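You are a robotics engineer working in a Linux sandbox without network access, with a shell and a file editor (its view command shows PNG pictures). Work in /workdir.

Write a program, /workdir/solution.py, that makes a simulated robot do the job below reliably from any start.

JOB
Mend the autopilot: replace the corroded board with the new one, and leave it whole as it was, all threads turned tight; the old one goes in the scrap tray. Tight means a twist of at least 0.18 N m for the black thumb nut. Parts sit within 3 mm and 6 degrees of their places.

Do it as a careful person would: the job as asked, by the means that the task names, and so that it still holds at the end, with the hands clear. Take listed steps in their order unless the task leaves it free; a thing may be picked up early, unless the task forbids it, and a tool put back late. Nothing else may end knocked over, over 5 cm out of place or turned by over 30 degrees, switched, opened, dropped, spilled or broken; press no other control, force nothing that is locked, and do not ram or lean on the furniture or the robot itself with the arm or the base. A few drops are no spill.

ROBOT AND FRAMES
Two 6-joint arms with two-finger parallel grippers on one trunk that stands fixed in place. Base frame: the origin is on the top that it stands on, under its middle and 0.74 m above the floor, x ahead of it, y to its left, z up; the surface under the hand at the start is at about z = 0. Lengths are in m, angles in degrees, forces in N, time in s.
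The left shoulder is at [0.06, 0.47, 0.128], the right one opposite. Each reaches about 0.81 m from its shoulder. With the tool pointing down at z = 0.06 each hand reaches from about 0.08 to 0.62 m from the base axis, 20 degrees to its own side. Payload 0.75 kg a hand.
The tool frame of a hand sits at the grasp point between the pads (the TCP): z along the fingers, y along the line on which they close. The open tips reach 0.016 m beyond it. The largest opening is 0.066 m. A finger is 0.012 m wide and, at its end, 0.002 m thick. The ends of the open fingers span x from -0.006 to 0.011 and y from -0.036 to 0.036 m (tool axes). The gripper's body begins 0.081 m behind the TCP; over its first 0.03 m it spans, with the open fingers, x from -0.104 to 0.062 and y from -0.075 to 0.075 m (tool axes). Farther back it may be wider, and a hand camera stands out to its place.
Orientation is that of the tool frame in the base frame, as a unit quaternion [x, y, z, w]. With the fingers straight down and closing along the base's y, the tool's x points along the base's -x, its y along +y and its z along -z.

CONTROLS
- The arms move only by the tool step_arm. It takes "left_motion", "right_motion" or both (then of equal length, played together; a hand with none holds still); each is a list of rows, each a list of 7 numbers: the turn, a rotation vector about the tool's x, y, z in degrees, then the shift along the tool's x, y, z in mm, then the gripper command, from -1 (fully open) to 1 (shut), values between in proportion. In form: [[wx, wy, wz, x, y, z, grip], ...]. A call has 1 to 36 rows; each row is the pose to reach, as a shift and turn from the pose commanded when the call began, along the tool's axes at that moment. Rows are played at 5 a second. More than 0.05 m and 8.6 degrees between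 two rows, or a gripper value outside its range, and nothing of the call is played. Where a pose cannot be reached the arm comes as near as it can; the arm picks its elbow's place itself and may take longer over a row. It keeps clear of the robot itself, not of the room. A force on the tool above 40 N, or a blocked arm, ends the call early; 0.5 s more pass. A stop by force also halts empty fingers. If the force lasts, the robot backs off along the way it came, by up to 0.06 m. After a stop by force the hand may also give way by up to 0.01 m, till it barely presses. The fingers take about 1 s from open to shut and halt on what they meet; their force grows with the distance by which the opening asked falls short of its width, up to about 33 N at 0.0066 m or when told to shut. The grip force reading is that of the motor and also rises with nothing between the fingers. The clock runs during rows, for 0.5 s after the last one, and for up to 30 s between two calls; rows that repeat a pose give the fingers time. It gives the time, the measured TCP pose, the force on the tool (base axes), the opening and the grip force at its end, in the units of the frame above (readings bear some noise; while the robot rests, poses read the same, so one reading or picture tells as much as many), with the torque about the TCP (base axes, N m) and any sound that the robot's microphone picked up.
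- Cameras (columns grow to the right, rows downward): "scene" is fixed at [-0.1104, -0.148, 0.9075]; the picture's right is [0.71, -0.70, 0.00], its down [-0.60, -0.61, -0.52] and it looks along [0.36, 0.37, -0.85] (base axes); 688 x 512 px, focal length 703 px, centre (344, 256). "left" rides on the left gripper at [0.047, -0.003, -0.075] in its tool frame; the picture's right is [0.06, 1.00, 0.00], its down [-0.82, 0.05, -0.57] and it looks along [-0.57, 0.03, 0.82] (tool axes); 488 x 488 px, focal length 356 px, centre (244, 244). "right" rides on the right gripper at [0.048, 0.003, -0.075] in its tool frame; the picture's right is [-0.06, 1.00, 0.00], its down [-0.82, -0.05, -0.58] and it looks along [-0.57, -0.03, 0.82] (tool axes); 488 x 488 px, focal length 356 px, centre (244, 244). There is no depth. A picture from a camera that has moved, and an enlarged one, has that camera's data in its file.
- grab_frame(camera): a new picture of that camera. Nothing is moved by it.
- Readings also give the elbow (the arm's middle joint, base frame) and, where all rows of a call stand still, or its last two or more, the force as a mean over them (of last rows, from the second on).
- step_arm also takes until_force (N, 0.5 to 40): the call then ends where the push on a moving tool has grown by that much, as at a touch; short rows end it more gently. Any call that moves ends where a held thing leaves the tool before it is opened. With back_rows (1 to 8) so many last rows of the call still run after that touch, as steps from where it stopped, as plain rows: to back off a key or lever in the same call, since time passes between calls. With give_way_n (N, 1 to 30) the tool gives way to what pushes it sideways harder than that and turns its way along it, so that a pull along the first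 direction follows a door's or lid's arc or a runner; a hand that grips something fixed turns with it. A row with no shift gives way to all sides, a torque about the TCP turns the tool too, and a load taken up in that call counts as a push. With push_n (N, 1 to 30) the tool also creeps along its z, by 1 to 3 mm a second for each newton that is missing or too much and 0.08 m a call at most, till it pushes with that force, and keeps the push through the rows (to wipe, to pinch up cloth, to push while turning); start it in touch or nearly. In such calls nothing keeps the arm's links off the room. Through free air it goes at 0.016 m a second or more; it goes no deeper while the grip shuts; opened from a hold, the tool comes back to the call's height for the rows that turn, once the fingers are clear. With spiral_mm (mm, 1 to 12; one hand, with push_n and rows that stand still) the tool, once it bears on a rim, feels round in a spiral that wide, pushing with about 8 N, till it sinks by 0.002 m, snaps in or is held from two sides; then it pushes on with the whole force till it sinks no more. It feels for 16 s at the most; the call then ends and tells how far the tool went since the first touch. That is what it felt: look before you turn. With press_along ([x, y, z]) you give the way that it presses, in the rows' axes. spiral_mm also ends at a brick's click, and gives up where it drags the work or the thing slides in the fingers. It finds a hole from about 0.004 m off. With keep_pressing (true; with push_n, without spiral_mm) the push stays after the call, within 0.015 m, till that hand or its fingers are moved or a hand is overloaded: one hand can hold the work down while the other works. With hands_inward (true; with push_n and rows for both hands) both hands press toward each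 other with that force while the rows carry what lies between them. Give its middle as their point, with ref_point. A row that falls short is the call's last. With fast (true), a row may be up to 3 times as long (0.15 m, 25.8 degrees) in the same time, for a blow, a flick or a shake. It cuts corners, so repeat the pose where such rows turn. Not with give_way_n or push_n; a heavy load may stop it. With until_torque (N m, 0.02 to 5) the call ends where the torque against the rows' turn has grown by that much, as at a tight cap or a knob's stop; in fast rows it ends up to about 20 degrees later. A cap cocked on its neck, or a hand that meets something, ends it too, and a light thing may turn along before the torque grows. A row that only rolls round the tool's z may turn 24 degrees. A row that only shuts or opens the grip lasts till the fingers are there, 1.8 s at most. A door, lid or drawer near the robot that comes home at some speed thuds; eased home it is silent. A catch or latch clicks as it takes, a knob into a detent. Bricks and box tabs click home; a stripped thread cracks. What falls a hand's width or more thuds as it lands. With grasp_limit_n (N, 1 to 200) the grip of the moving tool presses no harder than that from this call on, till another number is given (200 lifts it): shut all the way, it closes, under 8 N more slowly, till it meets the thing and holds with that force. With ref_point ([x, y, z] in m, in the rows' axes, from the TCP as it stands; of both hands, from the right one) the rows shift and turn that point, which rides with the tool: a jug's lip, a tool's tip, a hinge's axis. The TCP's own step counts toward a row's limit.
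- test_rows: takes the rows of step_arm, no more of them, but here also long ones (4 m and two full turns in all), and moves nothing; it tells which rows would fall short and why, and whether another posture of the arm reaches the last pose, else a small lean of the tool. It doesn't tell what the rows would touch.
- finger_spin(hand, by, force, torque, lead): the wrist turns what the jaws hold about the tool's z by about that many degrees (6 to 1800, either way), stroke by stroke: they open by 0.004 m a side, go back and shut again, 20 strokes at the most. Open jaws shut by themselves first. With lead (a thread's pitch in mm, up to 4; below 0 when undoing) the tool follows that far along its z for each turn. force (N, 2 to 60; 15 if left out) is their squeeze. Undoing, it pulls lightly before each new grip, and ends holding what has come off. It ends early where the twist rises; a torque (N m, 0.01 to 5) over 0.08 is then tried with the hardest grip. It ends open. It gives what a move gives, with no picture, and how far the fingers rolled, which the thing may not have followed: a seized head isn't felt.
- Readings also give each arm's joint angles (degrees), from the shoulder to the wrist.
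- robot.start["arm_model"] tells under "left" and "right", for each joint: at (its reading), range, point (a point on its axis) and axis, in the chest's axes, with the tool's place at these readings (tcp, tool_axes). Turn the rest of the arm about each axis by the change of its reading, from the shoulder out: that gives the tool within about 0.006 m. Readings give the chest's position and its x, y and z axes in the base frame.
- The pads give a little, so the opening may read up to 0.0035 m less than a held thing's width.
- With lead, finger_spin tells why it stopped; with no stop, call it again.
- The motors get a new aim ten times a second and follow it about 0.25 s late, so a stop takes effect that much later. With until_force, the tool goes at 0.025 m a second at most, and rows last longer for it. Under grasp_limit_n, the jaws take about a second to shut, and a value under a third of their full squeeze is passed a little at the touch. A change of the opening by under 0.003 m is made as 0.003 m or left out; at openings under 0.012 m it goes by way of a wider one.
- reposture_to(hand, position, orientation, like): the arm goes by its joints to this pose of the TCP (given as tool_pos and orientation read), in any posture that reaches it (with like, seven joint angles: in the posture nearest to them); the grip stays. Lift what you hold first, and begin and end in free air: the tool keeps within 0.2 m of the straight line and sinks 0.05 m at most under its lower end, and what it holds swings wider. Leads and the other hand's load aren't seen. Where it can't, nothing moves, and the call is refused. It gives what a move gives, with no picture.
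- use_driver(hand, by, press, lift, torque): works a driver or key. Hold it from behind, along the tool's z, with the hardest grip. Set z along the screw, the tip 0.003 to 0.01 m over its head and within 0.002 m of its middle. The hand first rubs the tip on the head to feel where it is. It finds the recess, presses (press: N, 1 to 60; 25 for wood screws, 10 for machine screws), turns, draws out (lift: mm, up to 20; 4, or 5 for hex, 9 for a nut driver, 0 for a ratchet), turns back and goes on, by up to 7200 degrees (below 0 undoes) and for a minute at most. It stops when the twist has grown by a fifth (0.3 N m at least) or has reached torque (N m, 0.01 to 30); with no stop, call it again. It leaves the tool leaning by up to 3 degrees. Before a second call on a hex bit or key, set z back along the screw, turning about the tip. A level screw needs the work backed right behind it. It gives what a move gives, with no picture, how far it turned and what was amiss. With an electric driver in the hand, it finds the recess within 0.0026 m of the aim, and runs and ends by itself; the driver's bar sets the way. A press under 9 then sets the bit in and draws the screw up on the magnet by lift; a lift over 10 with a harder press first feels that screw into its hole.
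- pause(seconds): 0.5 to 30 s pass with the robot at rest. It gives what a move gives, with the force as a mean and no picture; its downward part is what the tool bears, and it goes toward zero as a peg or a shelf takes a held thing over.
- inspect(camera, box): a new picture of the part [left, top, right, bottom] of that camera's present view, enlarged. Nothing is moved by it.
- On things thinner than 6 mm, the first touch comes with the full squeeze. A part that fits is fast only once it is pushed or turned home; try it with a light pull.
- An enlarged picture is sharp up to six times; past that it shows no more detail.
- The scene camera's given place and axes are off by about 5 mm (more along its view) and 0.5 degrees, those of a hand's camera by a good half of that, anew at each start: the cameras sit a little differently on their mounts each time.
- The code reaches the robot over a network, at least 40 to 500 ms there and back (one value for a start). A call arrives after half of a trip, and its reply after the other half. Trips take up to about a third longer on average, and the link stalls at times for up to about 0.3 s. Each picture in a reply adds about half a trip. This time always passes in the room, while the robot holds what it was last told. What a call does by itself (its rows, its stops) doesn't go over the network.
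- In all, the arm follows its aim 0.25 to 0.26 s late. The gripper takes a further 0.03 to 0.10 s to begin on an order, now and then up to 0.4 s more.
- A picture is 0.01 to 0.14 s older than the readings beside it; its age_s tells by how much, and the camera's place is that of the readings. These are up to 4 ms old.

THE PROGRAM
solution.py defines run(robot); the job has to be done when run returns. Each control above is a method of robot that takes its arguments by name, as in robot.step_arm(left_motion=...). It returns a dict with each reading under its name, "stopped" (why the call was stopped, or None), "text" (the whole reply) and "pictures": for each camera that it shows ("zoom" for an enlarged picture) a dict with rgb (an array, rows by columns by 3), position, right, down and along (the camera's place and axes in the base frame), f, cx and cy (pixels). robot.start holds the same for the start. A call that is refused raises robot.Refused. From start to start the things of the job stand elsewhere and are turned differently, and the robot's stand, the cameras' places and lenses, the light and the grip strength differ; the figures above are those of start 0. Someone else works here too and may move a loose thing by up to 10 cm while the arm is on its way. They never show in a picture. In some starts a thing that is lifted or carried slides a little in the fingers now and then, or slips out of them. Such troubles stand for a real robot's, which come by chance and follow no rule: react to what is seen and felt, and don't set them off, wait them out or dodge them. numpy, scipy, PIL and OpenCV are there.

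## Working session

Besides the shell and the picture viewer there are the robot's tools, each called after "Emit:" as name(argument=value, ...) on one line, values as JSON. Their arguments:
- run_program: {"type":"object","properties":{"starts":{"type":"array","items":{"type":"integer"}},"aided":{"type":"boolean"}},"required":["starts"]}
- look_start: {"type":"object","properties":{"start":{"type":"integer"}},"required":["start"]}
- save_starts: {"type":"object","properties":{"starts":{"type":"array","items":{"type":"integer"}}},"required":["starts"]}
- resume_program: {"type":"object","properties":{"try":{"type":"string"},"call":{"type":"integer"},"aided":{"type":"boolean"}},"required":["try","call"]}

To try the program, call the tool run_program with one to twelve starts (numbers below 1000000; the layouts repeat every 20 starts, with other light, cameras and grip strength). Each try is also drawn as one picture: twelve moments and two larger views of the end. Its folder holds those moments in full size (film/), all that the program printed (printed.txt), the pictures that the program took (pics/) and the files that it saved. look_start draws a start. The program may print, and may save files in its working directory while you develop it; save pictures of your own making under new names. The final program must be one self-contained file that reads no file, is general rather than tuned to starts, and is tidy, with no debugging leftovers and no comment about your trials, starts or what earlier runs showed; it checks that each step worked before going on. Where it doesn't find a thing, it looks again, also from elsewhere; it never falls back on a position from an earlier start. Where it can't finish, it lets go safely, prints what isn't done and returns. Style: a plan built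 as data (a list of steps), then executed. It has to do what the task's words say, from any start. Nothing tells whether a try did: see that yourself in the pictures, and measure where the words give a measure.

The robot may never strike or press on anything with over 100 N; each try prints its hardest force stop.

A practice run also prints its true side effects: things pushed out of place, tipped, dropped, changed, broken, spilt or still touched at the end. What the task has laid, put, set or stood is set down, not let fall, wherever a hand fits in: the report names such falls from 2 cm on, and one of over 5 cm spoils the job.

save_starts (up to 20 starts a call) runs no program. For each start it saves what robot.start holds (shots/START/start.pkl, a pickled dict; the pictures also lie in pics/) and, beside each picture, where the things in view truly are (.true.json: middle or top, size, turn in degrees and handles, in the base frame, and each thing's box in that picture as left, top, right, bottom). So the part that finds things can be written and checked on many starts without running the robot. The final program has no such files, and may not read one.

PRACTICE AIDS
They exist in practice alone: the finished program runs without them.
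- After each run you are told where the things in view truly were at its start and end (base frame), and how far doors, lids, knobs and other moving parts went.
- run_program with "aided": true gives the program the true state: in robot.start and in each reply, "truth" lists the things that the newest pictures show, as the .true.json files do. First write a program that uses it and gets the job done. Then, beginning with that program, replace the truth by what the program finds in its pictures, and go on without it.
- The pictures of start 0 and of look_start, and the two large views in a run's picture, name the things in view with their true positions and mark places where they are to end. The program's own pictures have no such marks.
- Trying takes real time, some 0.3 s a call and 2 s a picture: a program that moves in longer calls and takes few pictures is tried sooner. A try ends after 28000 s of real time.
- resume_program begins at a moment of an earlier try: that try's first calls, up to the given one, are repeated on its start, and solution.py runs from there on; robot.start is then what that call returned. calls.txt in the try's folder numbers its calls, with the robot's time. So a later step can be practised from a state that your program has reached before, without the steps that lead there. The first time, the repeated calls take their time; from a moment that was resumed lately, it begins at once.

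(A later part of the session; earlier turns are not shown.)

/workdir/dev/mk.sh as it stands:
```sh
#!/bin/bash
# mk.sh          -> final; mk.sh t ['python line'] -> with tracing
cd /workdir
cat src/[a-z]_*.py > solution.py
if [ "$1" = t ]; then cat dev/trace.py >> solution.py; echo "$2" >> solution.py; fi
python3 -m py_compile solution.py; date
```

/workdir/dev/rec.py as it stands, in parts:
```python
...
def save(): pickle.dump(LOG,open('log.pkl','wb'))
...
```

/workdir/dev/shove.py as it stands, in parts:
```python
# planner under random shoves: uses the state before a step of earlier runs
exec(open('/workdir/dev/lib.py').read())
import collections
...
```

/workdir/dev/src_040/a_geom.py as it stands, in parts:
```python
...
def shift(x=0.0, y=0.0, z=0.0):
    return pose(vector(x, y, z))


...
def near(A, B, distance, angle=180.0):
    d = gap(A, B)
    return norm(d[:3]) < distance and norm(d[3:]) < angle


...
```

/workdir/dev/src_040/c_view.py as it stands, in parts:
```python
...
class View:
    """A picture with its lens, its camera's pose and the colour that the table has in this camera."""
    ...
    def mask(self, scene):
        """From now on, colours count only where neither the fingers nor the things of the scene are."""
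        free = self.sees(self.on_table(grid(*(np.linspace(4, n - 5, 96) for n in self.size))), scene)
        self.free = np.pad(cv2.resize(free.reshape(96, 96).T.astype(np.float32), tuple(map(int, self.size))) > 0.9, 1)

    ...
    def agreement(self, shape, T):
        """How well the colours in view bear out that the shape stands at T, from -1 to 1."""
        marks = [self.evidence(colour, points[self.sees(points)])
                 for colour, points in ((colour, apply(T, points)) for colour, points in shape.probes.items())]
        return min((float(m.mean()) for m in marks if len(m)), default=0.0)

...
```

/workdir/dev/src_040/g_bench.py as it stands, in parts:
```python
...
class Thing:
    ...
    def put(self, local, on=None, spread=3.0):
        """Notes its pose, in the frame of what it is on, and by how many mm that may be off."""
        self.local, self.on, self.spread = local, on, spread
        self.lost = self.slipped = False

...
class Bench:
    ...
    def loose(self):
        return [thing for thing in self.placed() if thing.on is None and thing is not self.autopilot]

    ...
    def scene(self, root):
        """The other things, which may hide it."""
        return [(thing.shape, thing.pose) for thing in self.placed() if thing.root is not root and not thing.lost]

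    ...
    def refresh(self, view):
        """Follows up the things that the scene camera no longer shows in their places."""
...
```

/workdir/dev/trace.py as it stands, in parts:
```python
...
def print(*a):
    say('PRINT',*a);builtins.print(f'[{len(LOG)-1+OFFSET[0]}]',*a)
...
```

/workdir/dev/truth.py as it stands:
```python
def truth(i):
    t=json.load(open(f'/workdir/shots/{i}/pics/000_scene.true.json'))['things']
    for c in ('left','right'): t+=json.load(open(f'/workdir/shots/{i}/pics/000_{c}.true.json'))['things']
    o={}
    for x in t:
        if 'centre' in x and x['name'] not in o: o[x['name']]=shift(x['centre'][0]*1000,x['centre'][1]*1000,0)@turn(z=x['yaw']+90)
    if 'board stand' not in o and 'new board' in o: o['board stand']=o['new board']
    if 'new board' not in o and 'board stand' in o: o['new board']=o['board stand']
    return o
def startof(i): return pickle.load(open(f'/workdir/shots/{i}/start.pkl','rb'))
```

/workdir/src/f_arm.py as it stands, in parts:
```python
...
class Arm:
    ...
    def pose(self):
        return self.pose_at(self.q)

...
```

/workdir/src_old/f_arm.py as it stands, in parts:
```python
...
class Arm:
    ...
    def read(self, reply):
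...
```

Emit:
run_program(starts=[1410,1411,1412,1413,1414,1415,1416,1417,1418,1419,1420,1421])

```text
start 1410: the program ran to its end; ended at 962 s after 391 calls; force stops 0; side effects: none; picture: runs/045_start1410/film.png
truly, at the start (base frame, m): autopilot cover middle [0.36, 0.0, 0.07], turned -90.0 degrees; new board middle [0.32, -0.209, 0.038], turned -122.0 degrees; black thumb nut middle [0.36, 0.076, 0.112], turned -90.0 degrees; black thumb nut middle [0.36, -0.076, 0.112], turned -90.0 degrees; scrap tray top [0.337, 0.383, 0.004], turned -103.0 degrees; board stand middle [0.32, -0.209, 0.008], turned -122.0 degrees; leaflet middle [0.538, -0.008, 0.133], turned -95.0 degrees; scrap tray middle [0.337, 0.383, 0.018], turned -103.0 degrees
truly, at the end (base frame, m): autopilot cover middle [0.36, 0.001, 0.07], turned -90.0 degrees; black thumb nut middle [0.36, 0.076, 0.112], turned -40.0 degrees; black thumb nut middle [0.36, -0.076, 0.112], turned 68.0 degrees; corroded board middle [0.34, 0.384, 0.037], turned -162.0 degrees; scrap tray top [0.338, 0.382, 0.004], turned -103.0 degrees; scrap tray middle [0.338, 0.382, 0.018], turned -103.0 degrees; board stand middle [0.319, -0.21, 0.008], turned -122.0 degrees
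find the things
undo the left nut
lay the left nut aside
undo the right nut
lay the right nut aside
lift off the cover
lift off the bar
pick out the corroded board
put the corroded board in the tray
see which way round the new board stands
plug in the new board
put the bar back
put the cover back
screw the right nut on tight
  the right nut isn't where it was
screw the left nut on tight
take the hands clear
The autopilot is mended.

start 1411: the program ran to its end; ended at 837 s after 356 calls; force stops 0; side effects: none; picture: runs/045_start1411/film.png
truly, at the start (base frame, m): autopilot cover middle [0.26, -0.05, 0.07], turned -90.0 degrees; new board middle [0.166, -0.295, 0.038], turned -53.0 degrees; black thumb nut middle [0.26, 0.026, 0.112], turned -90.0 degrees; black thumb nut middle [0.26, -0.126, 0.112], turned -90.0 degrees; scrap tray top [0.259, 0.256, 0.004], turned -110.0 degrees; leaflet middle [0.53, 0.078, 0.133], turned -109.0 degrees; scrap tray middle [0.259, 0.256, 0.018], turned -110.0 degrees; board stand middle [0.166, -0.295, 0.008], turned -53.0 degrees
truly, at the end (base frame, m): autopilot cover middle [0.26, -0.049, 0.07], turned -90.0 degrees; black thumb nut middle [0.26, 0.026, 0.112], turned -59.0 degrees; black thumb nut middle [0.26, -0.126, 0.112], turned -74.0 degrees; corroded board middle [0.259, 0.252, 0.037], turned 175.0 degrees; scrap tray top [0.26, 0.255, 0.004], turned -110.0 degrees; scrap tray middle [0.26, 0.255, 0.018], turned -110.0 degrees; board stand middle [0.166, -0.296, 0.008], turned -53.0 degrees
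find the things
undo the left nut
lay the left nut aside
undo the right nut
lay the right nut aside
lift off the cover
lift off the bar
pick out the corroded board
put the corroded board in the tray
see which way round the new board stands
plug in the new board
put the bar back
put the cover back
screw the right nut on tight
screw the left nut on tight
take the hands clear
The autopilot is mended.

start 1412: the program ran to its end; ended at 913 s after 369 calls; force stops 0; side effects: none; picture: runs/045_start1412/film.png
truly, at the start (base frame, m): autopilot cover middle [0.31, 0.0, 0.07], turned -90.0 degrees; new board middle [0.148, -0.216, 0.038], turned -96.0 degrees; black thumb nut middle [0.31, 0.076, 0.112], turned -90.0 degrees; black thumb nut middle [0.31, -0.076, 0.112], turned -90.0 degrees; scrap tray top [0.22, 0.231, 0.004], turned -92.0 degrees; scrap tray middle [0.22, 0.231, 0.018], turned -92.0 degrees; board stand middle [0.148, -0.216, 0.008], turned -96.0 degrees; leaflet middle [0.555, -0.021, 0.133], turned -110.0 degrees
truly, at the end (base frame, m): autopilot cover middle [0.31, -0.001, 0.07], turned -90.0 degrees; black thumb nut middle [0.31, 0.076, 0.112], turned 38.0 degrees; black thumb nut middle [0.31, -0.076, 0.112], turned 178.0 degrees; corroded board middle [0.221, 0.229, 0.037], turned -92.0 degrees; scrap tray top [0.221, 0.23, 0.004], turned -92.0 degrees; scrap tray middle [0.221, 0.23, 0.018], turned -92.0 degrees; board stand middle [0.148, -0.216, 0.008], turned -96.0 degrees
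find the things
undo the left nut
lay the left nut aside
undo the right nut
lay the right nut aside
lift off the cover
lift off the bar
pick out the corroded board
put the corroded board in the tray
see which way round the new board stands
plug in the new board
put the bar back
put the cover back
  the cover slipped out of the fingers
  the cover isn't where it was
screw the right nut on tight
screw the left nut on tight
take the hands clear
The autopilot is mended.

start 1413: the program ran to its end; ended at 887 s after 363 calls; force stops 0; side effects: none; picture: runs/045_start1413/film.png
truly, at the start (base frame, m): autopilot cover middle [0.36, 0.0, 0.07], turned -90.0 degrees; new board middle [0.198, -0.177, 0.038], turned -72.0 degrees; black thumb nut middle [0.36, 0.076, 0.112], turned -90.0 degrees; black thumb nut middle [0.36, -0.076, 0.112], turned -90.0 degrees; board stand middle [0.198, -0.177, 0.008], turned -72.0 degrees; scrap tray middle [0.161, 0.21, 0.018], turned -102.0 degrees; leaflet middle [0.6, -0.137, 0.133], turned -107.0 degrees
truly, at the end (base frame, m): autopilot cover middle [0.36, 0.0, 0.07], turned -90.0 degrees; black thumb nut middle [0.36, 0.076, 0.112], turned -38.0 degrees; black thumb nut middle [0.36, -0.076, 0.112], turned 160.0 degrees; corroded board middle [0.162, 0.209, 0.037], turned -102.0 degrees; scrap tray top [0.163, 0.208, 0.004], turned -102.0 degrees; scrap tray middle [0.163, 0.208, 0.018], turned -102.0 degrees; board stand middle [0.198, -0.176, 0.008], turned -72.0 degrees
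find the things
undo the left nut
lay the left nut aside
undo the right nut
lay the right nut aside
lift off the cover
lift off the bar
pick out the corroded board
put the corroded board in the tray
see which way round the new board stands
plug in the new board
put the bar back
put the cover back
screw the right nut on tight
  the right nut isn't where it was
screw the left nut on tight
take the hands clear
The autopilot is mended.

start 1414: the program ran to its end; ended at 948 s after 396 calls; force stops 0; side effects: none; picture: runs/045_start1414/film.png
truly, at the start (base frame, m): autopilot cover middle [0.31, 0.15, 0.07], turned -90.0 degrees; new board middle [0.361, -0.025, 0.038], turned -95.0 degrees; black thumb nut middle [0.31, 0.226, 0.112], turned -90.0 degrees; black thumb nut middle [0.31, 0.074, 0.112], turned -90.0 degrees; scrap tray top [0.313, 0.49, 0.004], turned -64.0 degrees; scrap tray middle [0.313, 0.49, 0.018], turned -64.0 degrees
truly, at the end (base frame, m): autopilot cover middle [0.311, 0.149, 0.07], turned 90.0 degrees; black thumb nut middle [0.31, 0.226, 0.112], turned -30.0 degrees; black thumb nut middle [0.31, 0.074, 0.112], turned -31.0 degrees; corroded board middle [0.311, 0.492, 0.037], turned -154.0 degrees; scrap tray top [0.313, 0.49, 0.004], turned -64.0 degrees; scrap tray middle [0.313, 0.49, 0.018], turned -64.0 degrees; leaflet middle [0.587, 0.193, 0.133], turned -85.0 degrees
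find the things
undo the left nut
lay the left nut aside
undo the right nut
lay the right nut aside
lift off the cover
lift off the bar
pick out the corroded board
put the corroded board in the tray
see which way round the new board stands
plug in the new board
put the bar back
put the cover back
  the cover slipped out of the fingers
screw the right nut on tight
screw the left nut on tight
take the hands clear
The autopilot is mended.

start 1415: the program ran to its end; ended at 1079 s after 425 calls; force stops 0; side effects: none; picture: runs/045_start1415/film.png
truly, at the start (base frame, m): autopilot cover middle [0.36, 0.05, 0.07], turned -90.0 degrees; new board middle [0.366, -0.162, 0.038], turned -99.0 degrees; black thumb nut middle [0.36, 0.126, 0.112], turned -90.0 degrees; black thumb nut middle [0.36, -0.026, 0.112], turned -90.0 degrees; scrap tray top [0.234, 0.302, 0.004], turned -113.0 degrees; board stand middle [0.366, -0.162, 0.008], turned -99.0 degrees; scrap tray middle [0.234, 0.302, 0.018], turned -113.0 degrees; leaflet middle [0.614, 0.133, 0.133], turned -81.0 degrees
truly, at the end (base frame, m): retaining bar middle [0.359, 0.05, 0.093], turned -90.0 degrees; autopilot cover middle [0.359, 0.051, 0.07], turned -90.0 degrees; processor board middle [0.36, 0.008, 0.053], turned -90.0 degrees; new board middle [0.36, 0.05, 0.053], turned -90.0 degrees; black thumb nut middle [0.193, 0.057, 0.008], turned 100.0 degrees; black thumb nut middle [0.222, -0.058, 0.008], turned -105.0 degrees; corroded board middle [0.232, 0.303, 0.037], turned -68.0 degrees; scrap tray top [0.234, 0.302, 0.004], turned -113.0 degrees; scrap tray middle [0.234, 0.302, 0.018], turned -113.0 degrees; board stand middle [0.366, -0.162, 0.008],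 turned -99.0 degrees
find the things
undo the left nut
lay the left nut aside
undo the right nut
lay the right nut aside
  the right nut slipped out of the fingers
lift off the cover
lift off the bar
pick out the corroded board
put the corroded board in the tray
see which way round the new board stands
plug in the new board
put the bar back
put the cover back
screw the right nut on tight
  the right nut hasn't caught its thread
  the right nut hasn't caught its thread
  the right nut hasn't caught its thread
  the right nut hasn't caught its thread
  the right nut hasn't caught its thread
  the right nut hasn't caught its thread
  the right nut hasn't caught its thread
  the right nut hasn't caught its thread
Stopped: 8 tries have failed. Not done: screw the right nut on tight; screw the left nut on tight; take the hands clear

start 1416: the program ran to its end; ended at 958 s after 352 calls; force stops 0; side effects: none; picture: runs/045_start1416/film.png
truly, at the start (base frame, m): autopilot cover middle [0.21, 0.0, 0.07], turned -90.0 degrees; new board middle [0.28, -0.262, 0.038], turned -61.0 degrees; black thumb nut middle [0.21, 0.076, 0.112], turned -90.0 degrees; black thumb nut middle [0.21, -0.076, 0.112], turned -90.0 degrees; scrap tray top [0.182, 0.235, 0.004], turned -129.0 degrees; leaflet middle [0.437, 0.121, 0.133], turned -104.0 degrees; board stand middle [0.28, -0.262, 0.008], turned -61.0 degrees; scrap tray middle [0.182, 0.235, 0.018], turned -129.0 degrees
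truly, at the end (base frame, m): autopilot cover middle [0.21, 0.001, 0.07], turned -90.0 degrees; black thumb nut middle [0.21, 0.076, 0.112], turned -33.0 degrees; black thumb nut middle [0.21, -0.076, 0.112], turned 50.0 degrees; corroded board middle [0.182, 0.234, 0.037], turned 142.0 degrees; scrap tray top [0.182, 0.235, 0.004], turned -129.0 degrees; board stand middle [0.28, -0.262, 0.008], turned -61.0 degrees; scrap tray middle [0.182, 0.235, 0.018], turned -129.0 degrees; leaflet middle [0.437, 0.121, 0.133], turned -104.0 degrees
find the things
undo the left nut
lay the left nut aside
undo the right nut
lay the right nut aside
lift off the cover
lift off the bar
pick out the corroded board
put the corroded board in the tray
see which way round the new board stands
plug in the new board
put the bar back
put the cover back
screw the right nut on tight
screw the left nut on tight
take the hands clear
The autopilot is mended.

start 1417: the program ran to its end; ended at 948 s after 362 calls; force stops 0; side effects: none; picture: runs/045_start1417/film.png
truly, at the start (base frame, m): autopilot cover middle [0.21, 0.0, 0.07], turned -90.0 degrees; new board middle [0.267, -0.187, 0.038], turned -52.0 degrees; black thumb nut middle [0.21, 0.076, 0.112], turned -90.0 degrees; black thumb nut middle [0.21, -0.076, 0.112], turned -90.0 degrees; scrap tray top [0.12, 0.226, 0.004], turned -51.0 degrees; board stand middle [0.267, -0.187, 0.008], turned -52.0 degrees; leaflet middle [0.48, -0.019, 0.133], turned -85.0 degrees; scrap tray middle [0.12, 0.226, 0.018], turned -51.0 degrees
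truly, at the end (base frame, m): autopilot cover middle [0.21, -0.001, 0.07], turned -90.0 degrees; black thumb nut middle [0.21, 0.076, 0.112], turned 4.0 degrees; black thumb nut middle [0.21, -0.076, 0.112], turned 20.0 degrees; corroded board middle [0.12, 0.226, 0.037], turned -96.0 degrees; scrap tray top [0.121, 0.226, 0.004], turned -51.0 degrees; board stand middle [0.267, -0.186, 0.008], turned -52.0 degrees; scrap tray middle [0.121, 0.226, 0.018], turned -51.0 degrees
find the things
undo the left nut
lay the left nut aside
undo the right nut
lay the right nut aside
lift off the cover
lift off the bar
pick out the corroded board
put the corroded board in the tray
see which way round the new board stands
plug in the new board
put the bar back
put the cover back
screw the right nut on tight
screw the left nut on tight
  the left nut isn't where it was
take the hands clear
The autopilot is mended.

start 1418: the program ran to its end; ended at 905 s after 357 calls; force stops 0; side effects: none; picture: runs/045_start1418/film.png
truly, at the start (base frame, m): autopilot cover middle [0.36, 0.05, 0.07], turned -90.0 degrees; new board middle [0.301, -0.197, 0.038], turned -113.0 degrees; black thumb nut middle [0.36, 0.126, 0.112], turned -90.0 degrees; black thumb nut middle [0.36, -0.026, 0.112], turned -90.0 degrees; scrap tray top [0.223, 0.274, 0.004], turned -54.0 degrees; board stand middle [0.301, -0.197, 0.008], turned -113.0 degrees; scrap tray middle [0.223, 0.274, 0.018], turned -54.0 degrees; leaflet middle [0.613, 0.097, 0.133], turned -95.0 degrees
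truly, at the end (base frame, m): autopilot cover middle [0.36, 0.05, 0.07], turned -90.0 degrees; black thumb nut middle [0.36, 0.126, 0.112], turned -47.0 degrees; black thumb nut middle [0.36, -0.026, 0.112], turned -17.0 degrees; corroded board middle [0.223, 0.273, 0.037], turned -69.0 degrees; scrap tray top [0.224, 0.274, 0.004], turned -54.0 degrees; scrap tray middle [0.224, 0.274, 0.018], turned -54.0 degrees; board stand middle [0.302, -0.197, 0.008], turned -113.0 degrees
find the things
undo the left nut
lay the left nut aside
undo the right nut
lay the right nut aside
lift off the cover
lift off the bar
pick out the corroded board
put the corroded board in the tray
see which way round the new board stands
plug in the new board
put the bar back
put the cover back
screw the right nut on tight
screw the left nut on tight
take the hands clear
The autopilot is mended.

start 1419: the program ran to its end; ended at 898 s after 359 calls; force stops 0; side effects: none; picture: runs/045_start1419/film.png
truly, at the start (base frame, m): autopilot cover middle [0.36, -0.05, 0.07], turned -90.0 degrees; new board middle [0.21, -0.249, 0.038], turned -75.0 degrees; black thumb nut middle [0.36, 0.026, 0.112], turned -90.0 degrees; black thumb nut middle [0.36, -0.126, 0.112], turned -90.0 degrees; scrap tray top [0.349, 0.328, 0.004], turned -91.0 degrees; board stand middle [0.21, -0.249, 0.008], turned -75.0 degrees; scrap tray middle [0.349, 0.328, 0.018], turned -91.0 degrees; leaflet middle [0.584, 0.006, 0.133], turned -77.0 degrees
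truly, at the end (base frame, m): autopilot cover middle [0.36, -0.049, 0.07], turned -90.0 degrees; black thumb nut middle [0.36, 0.026, 0.112], turned -40.0 degrees; black thumb nut middle [0.36, -0.126, 0.112], turned -22.0 degrees; corroded board middle [0.354, 0.328, 0.037], turned -77.0 degrees; scrap tray top [0.35, 0.328, 0.004], turned -92.0 degrees; scrap tray middle [0.35, 0.328, 0.018], turned -92.0 degrees; board stand middle [0.21, -0.25, 0.008], turned -75.0 degrees
find the things
undo the left nut
lay the left nut aside
undo the right nut
lay the right nut aside
lift off the cover
lift off the bar
pick out the corroded board
put the corroded board in the tray
see which way round the new board stands
plug in the new board
put the bar back
put the cover back
screw the right nut on tight
screw the left nut on tight
take the hands clear
The autopilot is mended.

start 1420: the program ran to its end; ended at 864 s after 361 calls; force stops 0; side effects: none; picture: runs/045_start1420/film.png
truly, at the start (base frame, m): autopilot cover middle [0.36, 0.05, 0.07], turned -90.0 degrees; new board middle [0.283, -0.166, 0.038], turned -73.0 degrees; black thumb nut middle [0.36, 0.126, 0.112], turned -90.0 degrees; black thumb nut middle [0.36, -0.026, 0.112], turned -90.0 degrees; scrap tray top [0.276, 0.384, 0.004], turned -70.0 degrees; board stand middle [0.283, -0.166, 0.008], turned -73.0 degrees; scrap tray middle [0.276, 0.384, 0.018], turned -70.0 degrees; leaflet middle [0.602, 0.049, 0.133], turned -109.0 degrees
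truly, at the end (base frame, m): autopilot cover middle [0.359, 0.051, 0.07], turned -90.0 degrees; black thumb nut middle [0.36, 0.126, 0.112], turned 58.0 degrees; black thumb nut middle [0.36, -0.026, 0.112], turned 16.0 degrees; corroded board middle [0.277, 0.384, 0.037], turned -39.0 degrees; scrap tray top [0.276, 0.384, 0.004], turned -70.0 degrees; scrap tray middle [0.276, 0.384, 0.018], turned -70.0 degrees; board stand middle [0.283, -0.166, 0.008], turned -73.0 degrees
find the things
undo the left nut
lay the left nut aside
undo the right nut
lay the right nut aside
lift off the cover
  the cover slipped out of the fingers
lift off the bar
pick out the corroded board
put the corroded board in the tray
see which way round the new board stands
plug in the new board
put the bar back
put the cover back
screw the right nut on tight
screw the left nut on tight
take the hands clear
The autopilot is mended.

start 1421: the program ran to its end; ended at 621 s after 241 calls; force stops 0; side effects: none; picture: runs/045_start1421/film.png
truly, at the start (base frame, m): autopilot cover middle [0.31, 0.0, 0.07], turned -90.0 degrees; new board middle [0.241, -0.271, 0.038], turned -101.0 degrees; black thumb nut middle [0.31, 0.076, 0.112], turned -90.0 degrees; black thumb nut middle [0.31, -0.076, 0.112], turned -90.0 degrees; leaflet middle [0.52, -0.122, 0.133], turned -77.0 degrees; board stand middle [0.241, -0.271, 0.008], turned -101.0 degrees; scrap tray middle [0.133, 0.239, 0.018], turned -66.0 degrees
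truly, at the end (base frame, m): autopilot cover middle [0.31, 0.0, 0.07], turned -90.0 degrees; black thumb nut middle [0.125, -0.051, 0.008], turned -138.0 degrees; black thumb nut middle [0.152, 0.045, 0.008], turned -138.0 degrees; corroded board middle [0.112, 0.236, 0.01], turned 97.0 degrees; scrap tray top [0.133, 0.239, 0.004], turned -66.0 degrees; board stand middle [0.241, -0.271, 0.008], turned -101.0 degrees; scrap tray middle [0.133, 0.239, 0.018], turned -66.0 degrees; leaflet middle [0.52, -0.122, 0.133], turned -77.0 degrees
find the things
undo the left nut
lay the left nut aside
undo the right nut
lay the right nut aside
lift off the cover
lift off the bar
pick out the corroded board
put the corroded board in the tray
see which way round the new board stands
plug in the new board
put the bar back
put the cover back
screw the right nut on tight
  neither arm has the room and the reach to move the right nut
  neither arm has the room and the reach to move the right nut
  neither arm has the room and the reach to move the right nut
  neither arm has the room and the reach to move the right nut
  neither arm has the room and the reach to move the right nut
  neither arm has the room and the reach to move the right nut
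  neither arm has the room and the reach to move the right nut
  neither arm has the room and the reach to move the right nut
Stopped: 8 tries have failed. Not done: screw the right nut on tight; screw the left nut on tight; take the hands clear
```

View /workdir/runs/045_start1421/film.png

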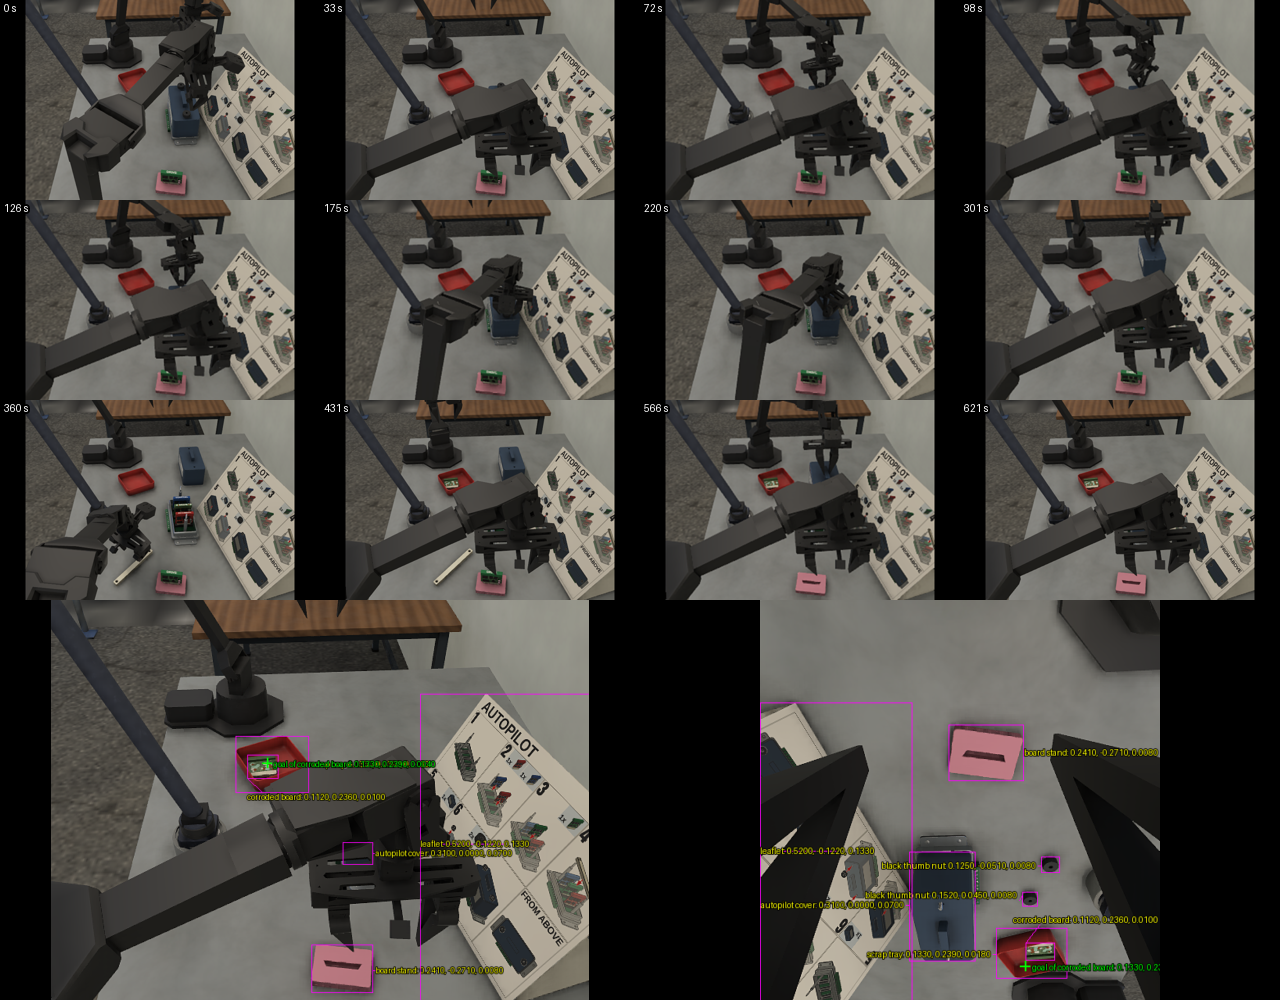

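```bash
cd /workdir; ls runs/045_start1421/pics/*.png | xargs -n1 basename | tr '\n' ' '; echo; ls runs/045_start1415/pics/*.png | xargs -n1 basename | tr '\n' ' '; echo; head -5 runs/045_start1421/calls.txt; tail -12 runs/045_start1421/calls.txt
```

```text
000_left.png 000_right.png 000_scene.png 005_scene.png 006_left.png 007_right.png 008_scene.png 011_left.png 015_left.png 063_left.png 070_left.png 071_scene.png 075_right.png 079_right.png 121_right.png 128_right.png 129_scene.png 133_left.png 136_left.png 143_left.png 149_left.png 150_scene.png 153_right.png 156_right.png 162_right.png 171_right.png 172_scene.png 174_right.png 175_scene.png 178_left.png 181_left.png 188_left.png 196_left.png 198_left.png 199_scene.png 202_right.png 203_scene.png 205_right.png 208_right.png 216_right.png 218_right.png 230_right.png 231_scene.png 233_right.png 236_right.png 241_right.png 243_right.png 254_right.png 255_scene.png 258_left.png 261_left.png 267_left.png 276_left.png 277_scene.png 
000_left.png 000_right.png 000_scene.png 005_scene.png 006_left.png 007_right.png 008_scene.png 011_left.png 015_left.png 067_left.png 074_left.png 075_scene.png 079_right.png 082_right.png 131_right.png 132_scene.png 134_right.png 137_right.png 144_right.png 151_right.png 152_scene.png 155_left.png 158_left.png 164_left.png 172_left.png 173_scene.png 175_left.png 176_scene.png 177_left.png 180_left.png 185_left.png 192_left.png 194_left.png 195_scene.png 198_right.png 199_scene.png 200_right.png 203_right.png 209_right.png 212_right.png 223_right.png 224_scene.png 227_left.png 230_left.png 237_left.png 239_left.png 247_left.png 248_scene.png 251_right.png 254_right.png 260_right.png 267_right.png 268_scene.png 270_right.png 273_right.png 278_right.png 280_right.png 292_right.png 294_right.png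 307_right.png 314_right.png 316_right.png 319_right.png 324_right.png 326_right.png 338_right.png 340_right.png 355_right.png 362_right.png 364_right.png 367_right.png 375_right.png 377_right.png 395_right.png 397_right.png 413_right.png 419_right.png 421_right.png 424_right.png 429_right.png 431_right.png 447_right.png 449_right.png 464_right.png 471_right.png 
1 21.6 s step_arm
2 27.2 s step_arm
3 27.4 s grab_frame
4 30.2 s grab_frame
5 31.8 s grab_frame
230 566.2 s grab_frame
231 570.2 s step_arm
232 572.1 s step_arm
233 574.0 s step_arm
234 580.5 s step_arm
235 582.2 s step_arm
236 583.5 s step_arm
237 585.8 s step_arm
238 587.1 s step_arm
239 587.3 s grab_frame
240 589.9 s grab_frame
241 620.4 s step_arm
```

```bash
cd /workdir; bash dev/mk.sh t; python3 - <<'E'
from PIL import Image
import numpy as np
fs=['runs/045_start1421/pics/277_scene.png','runs/045_start1421/pics/255_scene.png']
fs2=['runs/045_start1415/pics/%s_right.png'%n for n in ('131','134','137','270','273','280')]
W=Image.new('RGB',(1464,512+976))
for k,f in enumerate(fs): W.paste(Image.open(f),(688*k,0))
for k,f in enumerate(fs2): W.paste(Image.open(f),(488*(k%3),512+488*(k//3)))
W.save('/tmp/m.png')
E
```

```text
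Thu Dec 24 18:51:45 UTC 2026
```

View /tmp/m.png

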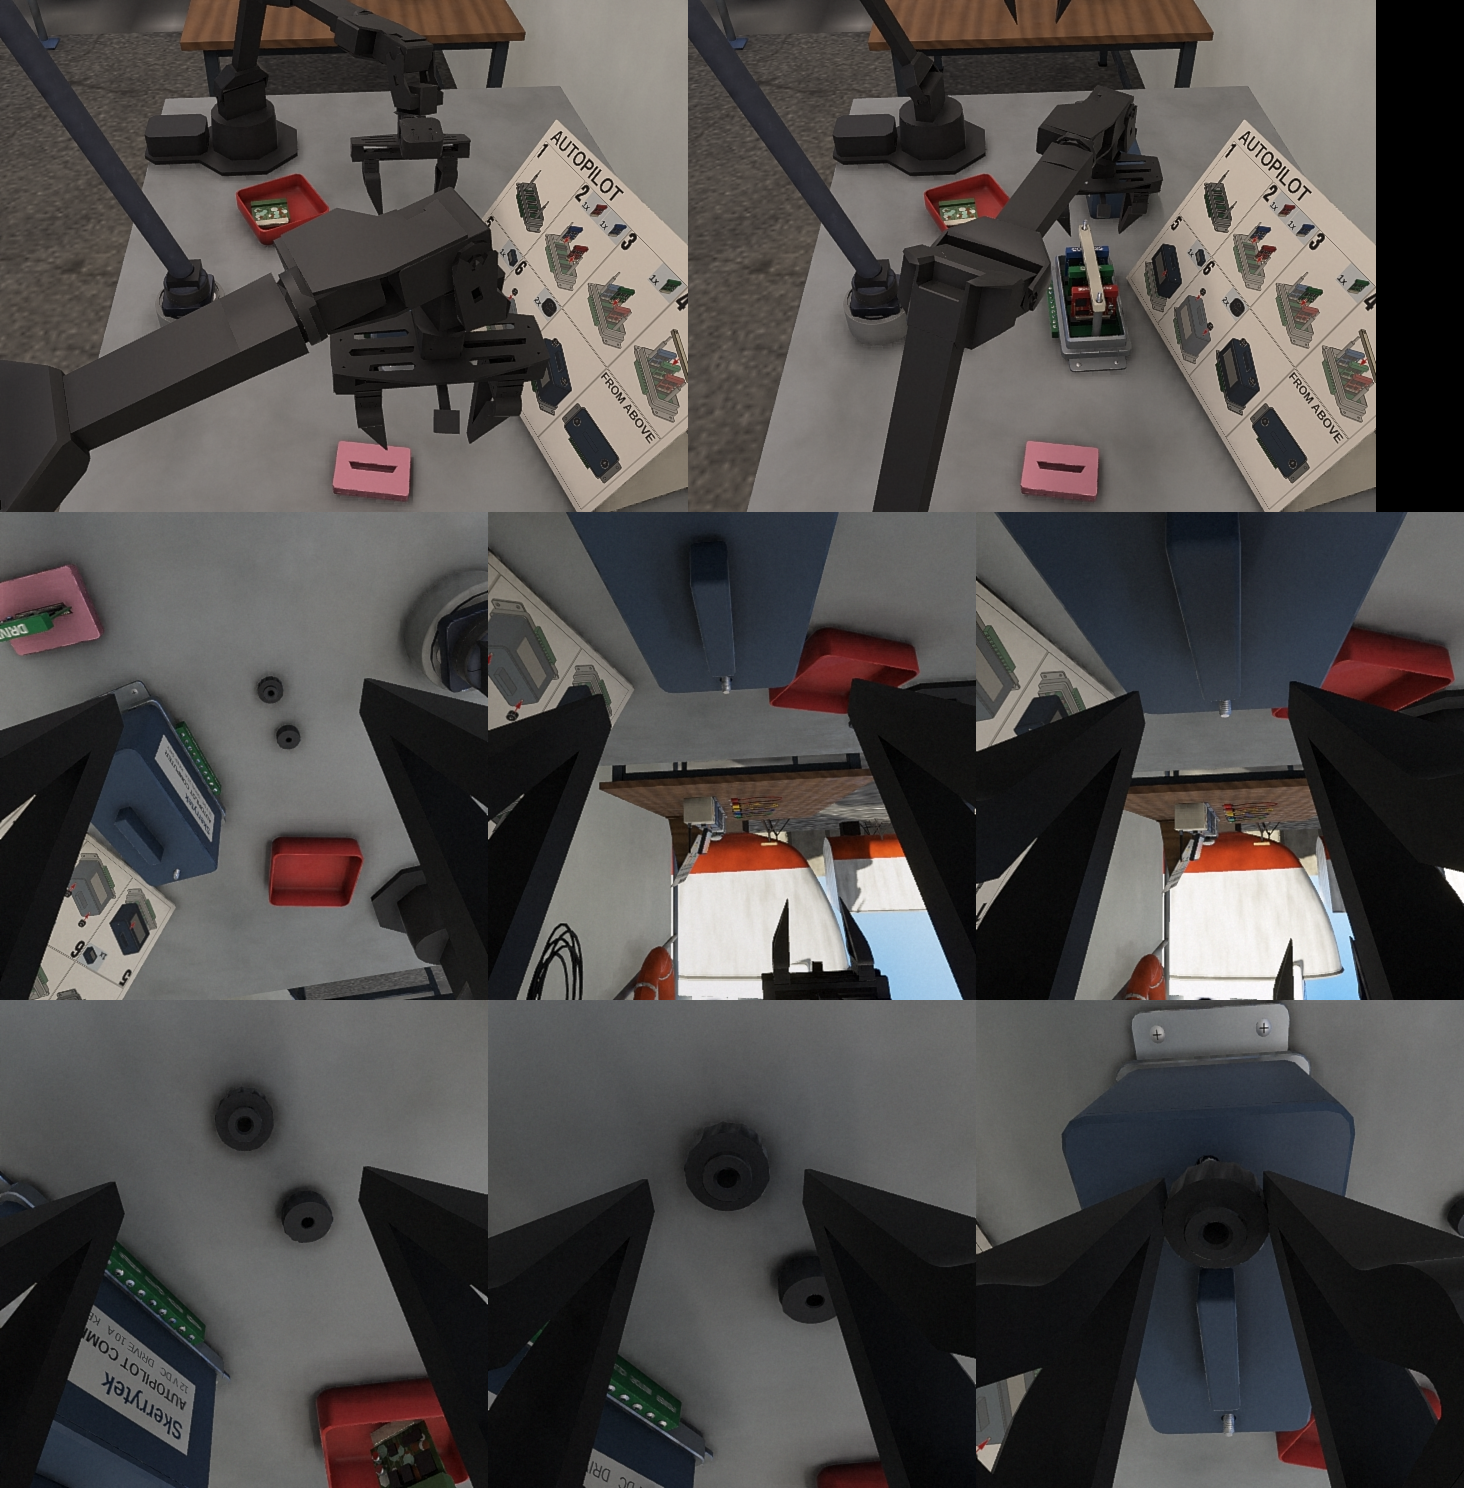

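Emit:
run_program(starts=[1421,1415], aided=true)

```text
start 1421: the program ran to its end; ended at 847 s after 347 calls; force stops 0; side effects: none; picture: runs/046_start1421/film.png
truly, at the start (base frame, m): autopilot cover middle [0.31, 0.0, 0.07], turned -90.0 degrees; new board middle [0.241, -0.271, 0.038], turned -101.0 degrees; black thumb nut middle [0.31, 0.076, 0.112], turned -90.0 degrees; black thumb nut middle [0.31, -0.076, 0.112], turned -90.0 degrees; leaflet middle [0.52, -0.122, 0.133], turned -77.0 degrees; board stand middle [0.241, -0.271, 0.008], turned -101.0 degrees; scrap tray middle [0.133, 0.239, 0.018], turned -66.0 degrees
truly, at the end (base frame, m): autopilot cover middle [0.31, 0.0, 0.07], turned -90.0 degrees; black thumb nut middle [0.31, 0.076, 0.112], turned -41.0 degrees; black thumb nut middle [0.31, -0.076, 0.112], turned -50.0 degrees; corroded board middle [0.135, 0.236, 0.037], turned 129.0 degrees; scrap tray top [0.133, 0.239, 0.004], turned -66.0 degrees; board stand middle [0.241, -0.27, 0.008], turned -100.0 degrees; scrap tray middle [0.133, 0.239, 0.018], turned -66.0 degrees; leaflet middle [0.52, -0.122, 0.133], turned -77.0 degrees

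start 1415: the program ran to its end; ended at 943 s after 369 calls; force stops 0; side effects: none; picture: runs/046_start1415/film.png
truly, at the start (base frame, m): autopilot cover middle [0.36, 0.05, 0.07], turned -90.0 degrees; new board middle [0.366, -0.162, 0.038], turned -99.0 degrees; black thumb nut middle [0.36, 0.126, 0.112], turned -90.0 degrees; black thumb nut middle [0.36, -0.026, 0.112], turned -90.0 degrees; scrap tray top [0.234, 0.302, 0.004], turned -113.0 degrees; board stand middle [0.366, -0.162, 0.008], turned -99.0 degrees; scrap tray middle [0.234, 0.302, 0.018], turned -113.0 degrees; leaflet middle [0.614, 0.133, 0.133], turned -81.0 degrees
truly, at the end (base frame, m): autopilot cover middle [0.36, 0.051, 0.07], turned -90.0 degrees; black thumb nut middle [0.36, 0.126, 0.112], turned -40.0 degrees; black thumb nut middle [0.36, -0.026, 0.112], turned 70.0 degrees; corroded board middle [0.234, 0.302, 0.037], turned 158.0 degrees; scrap tray top [0.234, 0.302, 0.004], turned -113.0 degrees; scrap tray middle [0.234, 0.302, 0.018], turned -113.0 degrees; board stand middle [0.366, -0.163, 0.008], turned -99.0 degrees
[240]   the right nut isn't where it was
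```

```bash
cd /workdir; cat > /tmp/t3.py <<'E'
exec(open('/workdir/dev/lib.py').read())
def state(run,n):
    class U(pickle.Unpickler):
        def persistent_load(s,i): return None if i=='R' else globals()[i]
    _,job,off=U(open(f'/workdir/runs/{run}/ck_{n}.pkl','rb')).load()
    return job,off
def pic(f):
    p=json.load(open(f+'.json'));p['rgb']=np.array(Image.open(f+'.png').convert('RGB'));return p
for n in ('129','150','172','175','199','203','231','255','277'):
    job,off=state('046_start1421',13)
    for name,xy in (('right nut',(125,-51)),('left nut',(152,45))):
        job.bench[name].put(shift(xy[0]+off[0],xy[1]+off[1]),spread=2)
    v=View(pic(f'/workdir/runs/045_start1421/pics/{n}_scene'),job.first_view.white)
    before={t.name:t.pose for t in job.bench.loose()}
    agr={}
    for t in job.bench.loose():
        v.mask(job.bench.scene(t));agr[t.name]=round(v.agreement(t.shape,t.pose),2)
    job.bench.refresh(v)
    print(n,agr,{k:job.bench[k].pose[:2,3].round() for k in before if not near(before[k],job.bench[k].pose,1)})
E
OMP_NUM_THREADS=1 python3 /tmp/t3.py
```

```text
129 {'leaflet': 1.0, 'tray': 0.1, 'stand': 0.7, 'left nut': 0.9, 'right nut': 1.0} {}
150 {'leaflet': 0.94, 'tray': 0.75, 'stand': 0.7, 'left nut': 0.12, 'right nut': 0.3} {}
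172 {'leaflet': 1.0, 'tray': 1.0, 'stand': 0.7, 'left nut': 0.2, 'right nut': 0.1} {}
175 {'leaflet': 1.0, 'tray': 0.2, 'stand': 0.7, 'left nut': 0.6, 'right nut': 1.0} {}
199 {'leaflet': 0.94, 'tray': 0.75, 'stand': 0.7, 'left nut': -0.5, 'right nut': 0.4} {'left nut': array([23., 32.])}
203 {'leaflet': 1.0, 'tray': 0.8, 'stand': 0.7, 'left nut': 0.0, 'right nut': 0.3} {}
231 {'leaflet': 1.0, 'tray': 0.25, 'stand': 1.0, 'left nut': 0.2, 'right nut': 0.8} {}
255 {'leaflet': 1.0, 'tray': 0.65, 'stand': 1.0, 'left nut': 0.0, 'right nut': 0.2} {}
277 {'leaflet': 0.94, 'tray': 0.75, 'stand': 1.0, 'left nut': -0.5, 'right nut': 0.4} {}
```

```bash
cd /workdir; ls runs/045_start1416/pics/*.png | xargs -n1 basename | tail -14 | tr '\n' ' '; grep -n "hold right nut\|hold left nut" runs/046_start1415/trace.txt; ls runs/046_start1415/pics/*.png | xargs -n1 basename | tail -18 | tr '\n' ' '
```

```text
275_right.png 276_scene.png 278_right.png 281_right.png 287_right.png 289_right.png 334_right.png 335_scene.png 339_left.png 342_left.png 348_left.png 350_left.png 394_left.png 395_scene.png 28:[48]   hold left nut 0.68,0.61/77 0.70,0.66/78 [ 0.6  0.   0.2 -0.1 -0.   0. ] err [0.3 3.9 0.4] yaw -72 tilt 0
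49:[97]   hold right nut 0.72,0.66/80 0.70,0.64/78 [ 0.4 -0.2 -0.5  0.1 -0.   0. ] err [-0.3 -2.1  0.2] yaw -72 tilt 0
148:[256]   hold right nut 0.63,0.58/69 0.66,0.61/73 [-0.2 -0.   2.6  0.2  0.   0. ] err [-0.1 -0.5 -0.1] yaw -75 tilt 1
150:[258]   hold right nut 0.65,0.61/72 0.67,0.62/73 [-0.   0.1  0.  -0.1 -0.  -0. ] err [-0.1 -0.9 -0.7] yaw -75 tilt 2
173:[312]   hold left nut 0.69,0.66/78 0.69,0.66/79 [ 0.1 -0.   0.2  0.  -0.   0. ] err [0.7 0.2 0.4] yaw -72 tilt 0
175:[314]   hold left nut 0.70,0.66/78 0.70,0.67/78 [ 0.1 -0.1 -0.2  0.   0.  -0.1] err [-0.6 -0.5  0.4] yaw -72 tilt 0
263_right.png 271_right.png 272_scene.png 274_right.png 277_right.png 282_right.png 285_right.png 289_right.png 294_right.png 296_right.png 341_right.png 342_scene.png 345_left.png 348_left.png 353_left.png 355_left.png 410_left.png 411_scene.png 
```

```bash
cd /workdir; python3 - <<'E'
from PIL import Image
import numpy as np
A=['045_start1415/pics/%s_right.png'%n for n in ('270','273','278','280')]
B=['045_start1416/pics/%s_right.png'%n for n in ('278','281','287','289')]
C=['046_start1415/pics/%s_left.png'%n for n in ('345','348','353','355')]
W=Image.new('RGB',(1440,1080))
for r,row in enumerate((A,B,C)):
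  for k,f in enumerate(row):
    cy=(125,175,225,225)[k]
    a=np.array(Image.open('runs/'+f).convert('RGB').crop((154,cy-90,334,cy+90)).resize((360,360),Image.BICUBIC)).astype(float)
    W.paste(Image.fromarray(np.clip(a*3,0,255).astype(np.uint8)),(360*k,360*r))
W.save('/tmp/m.png')
E
```

```text
(no output)
```

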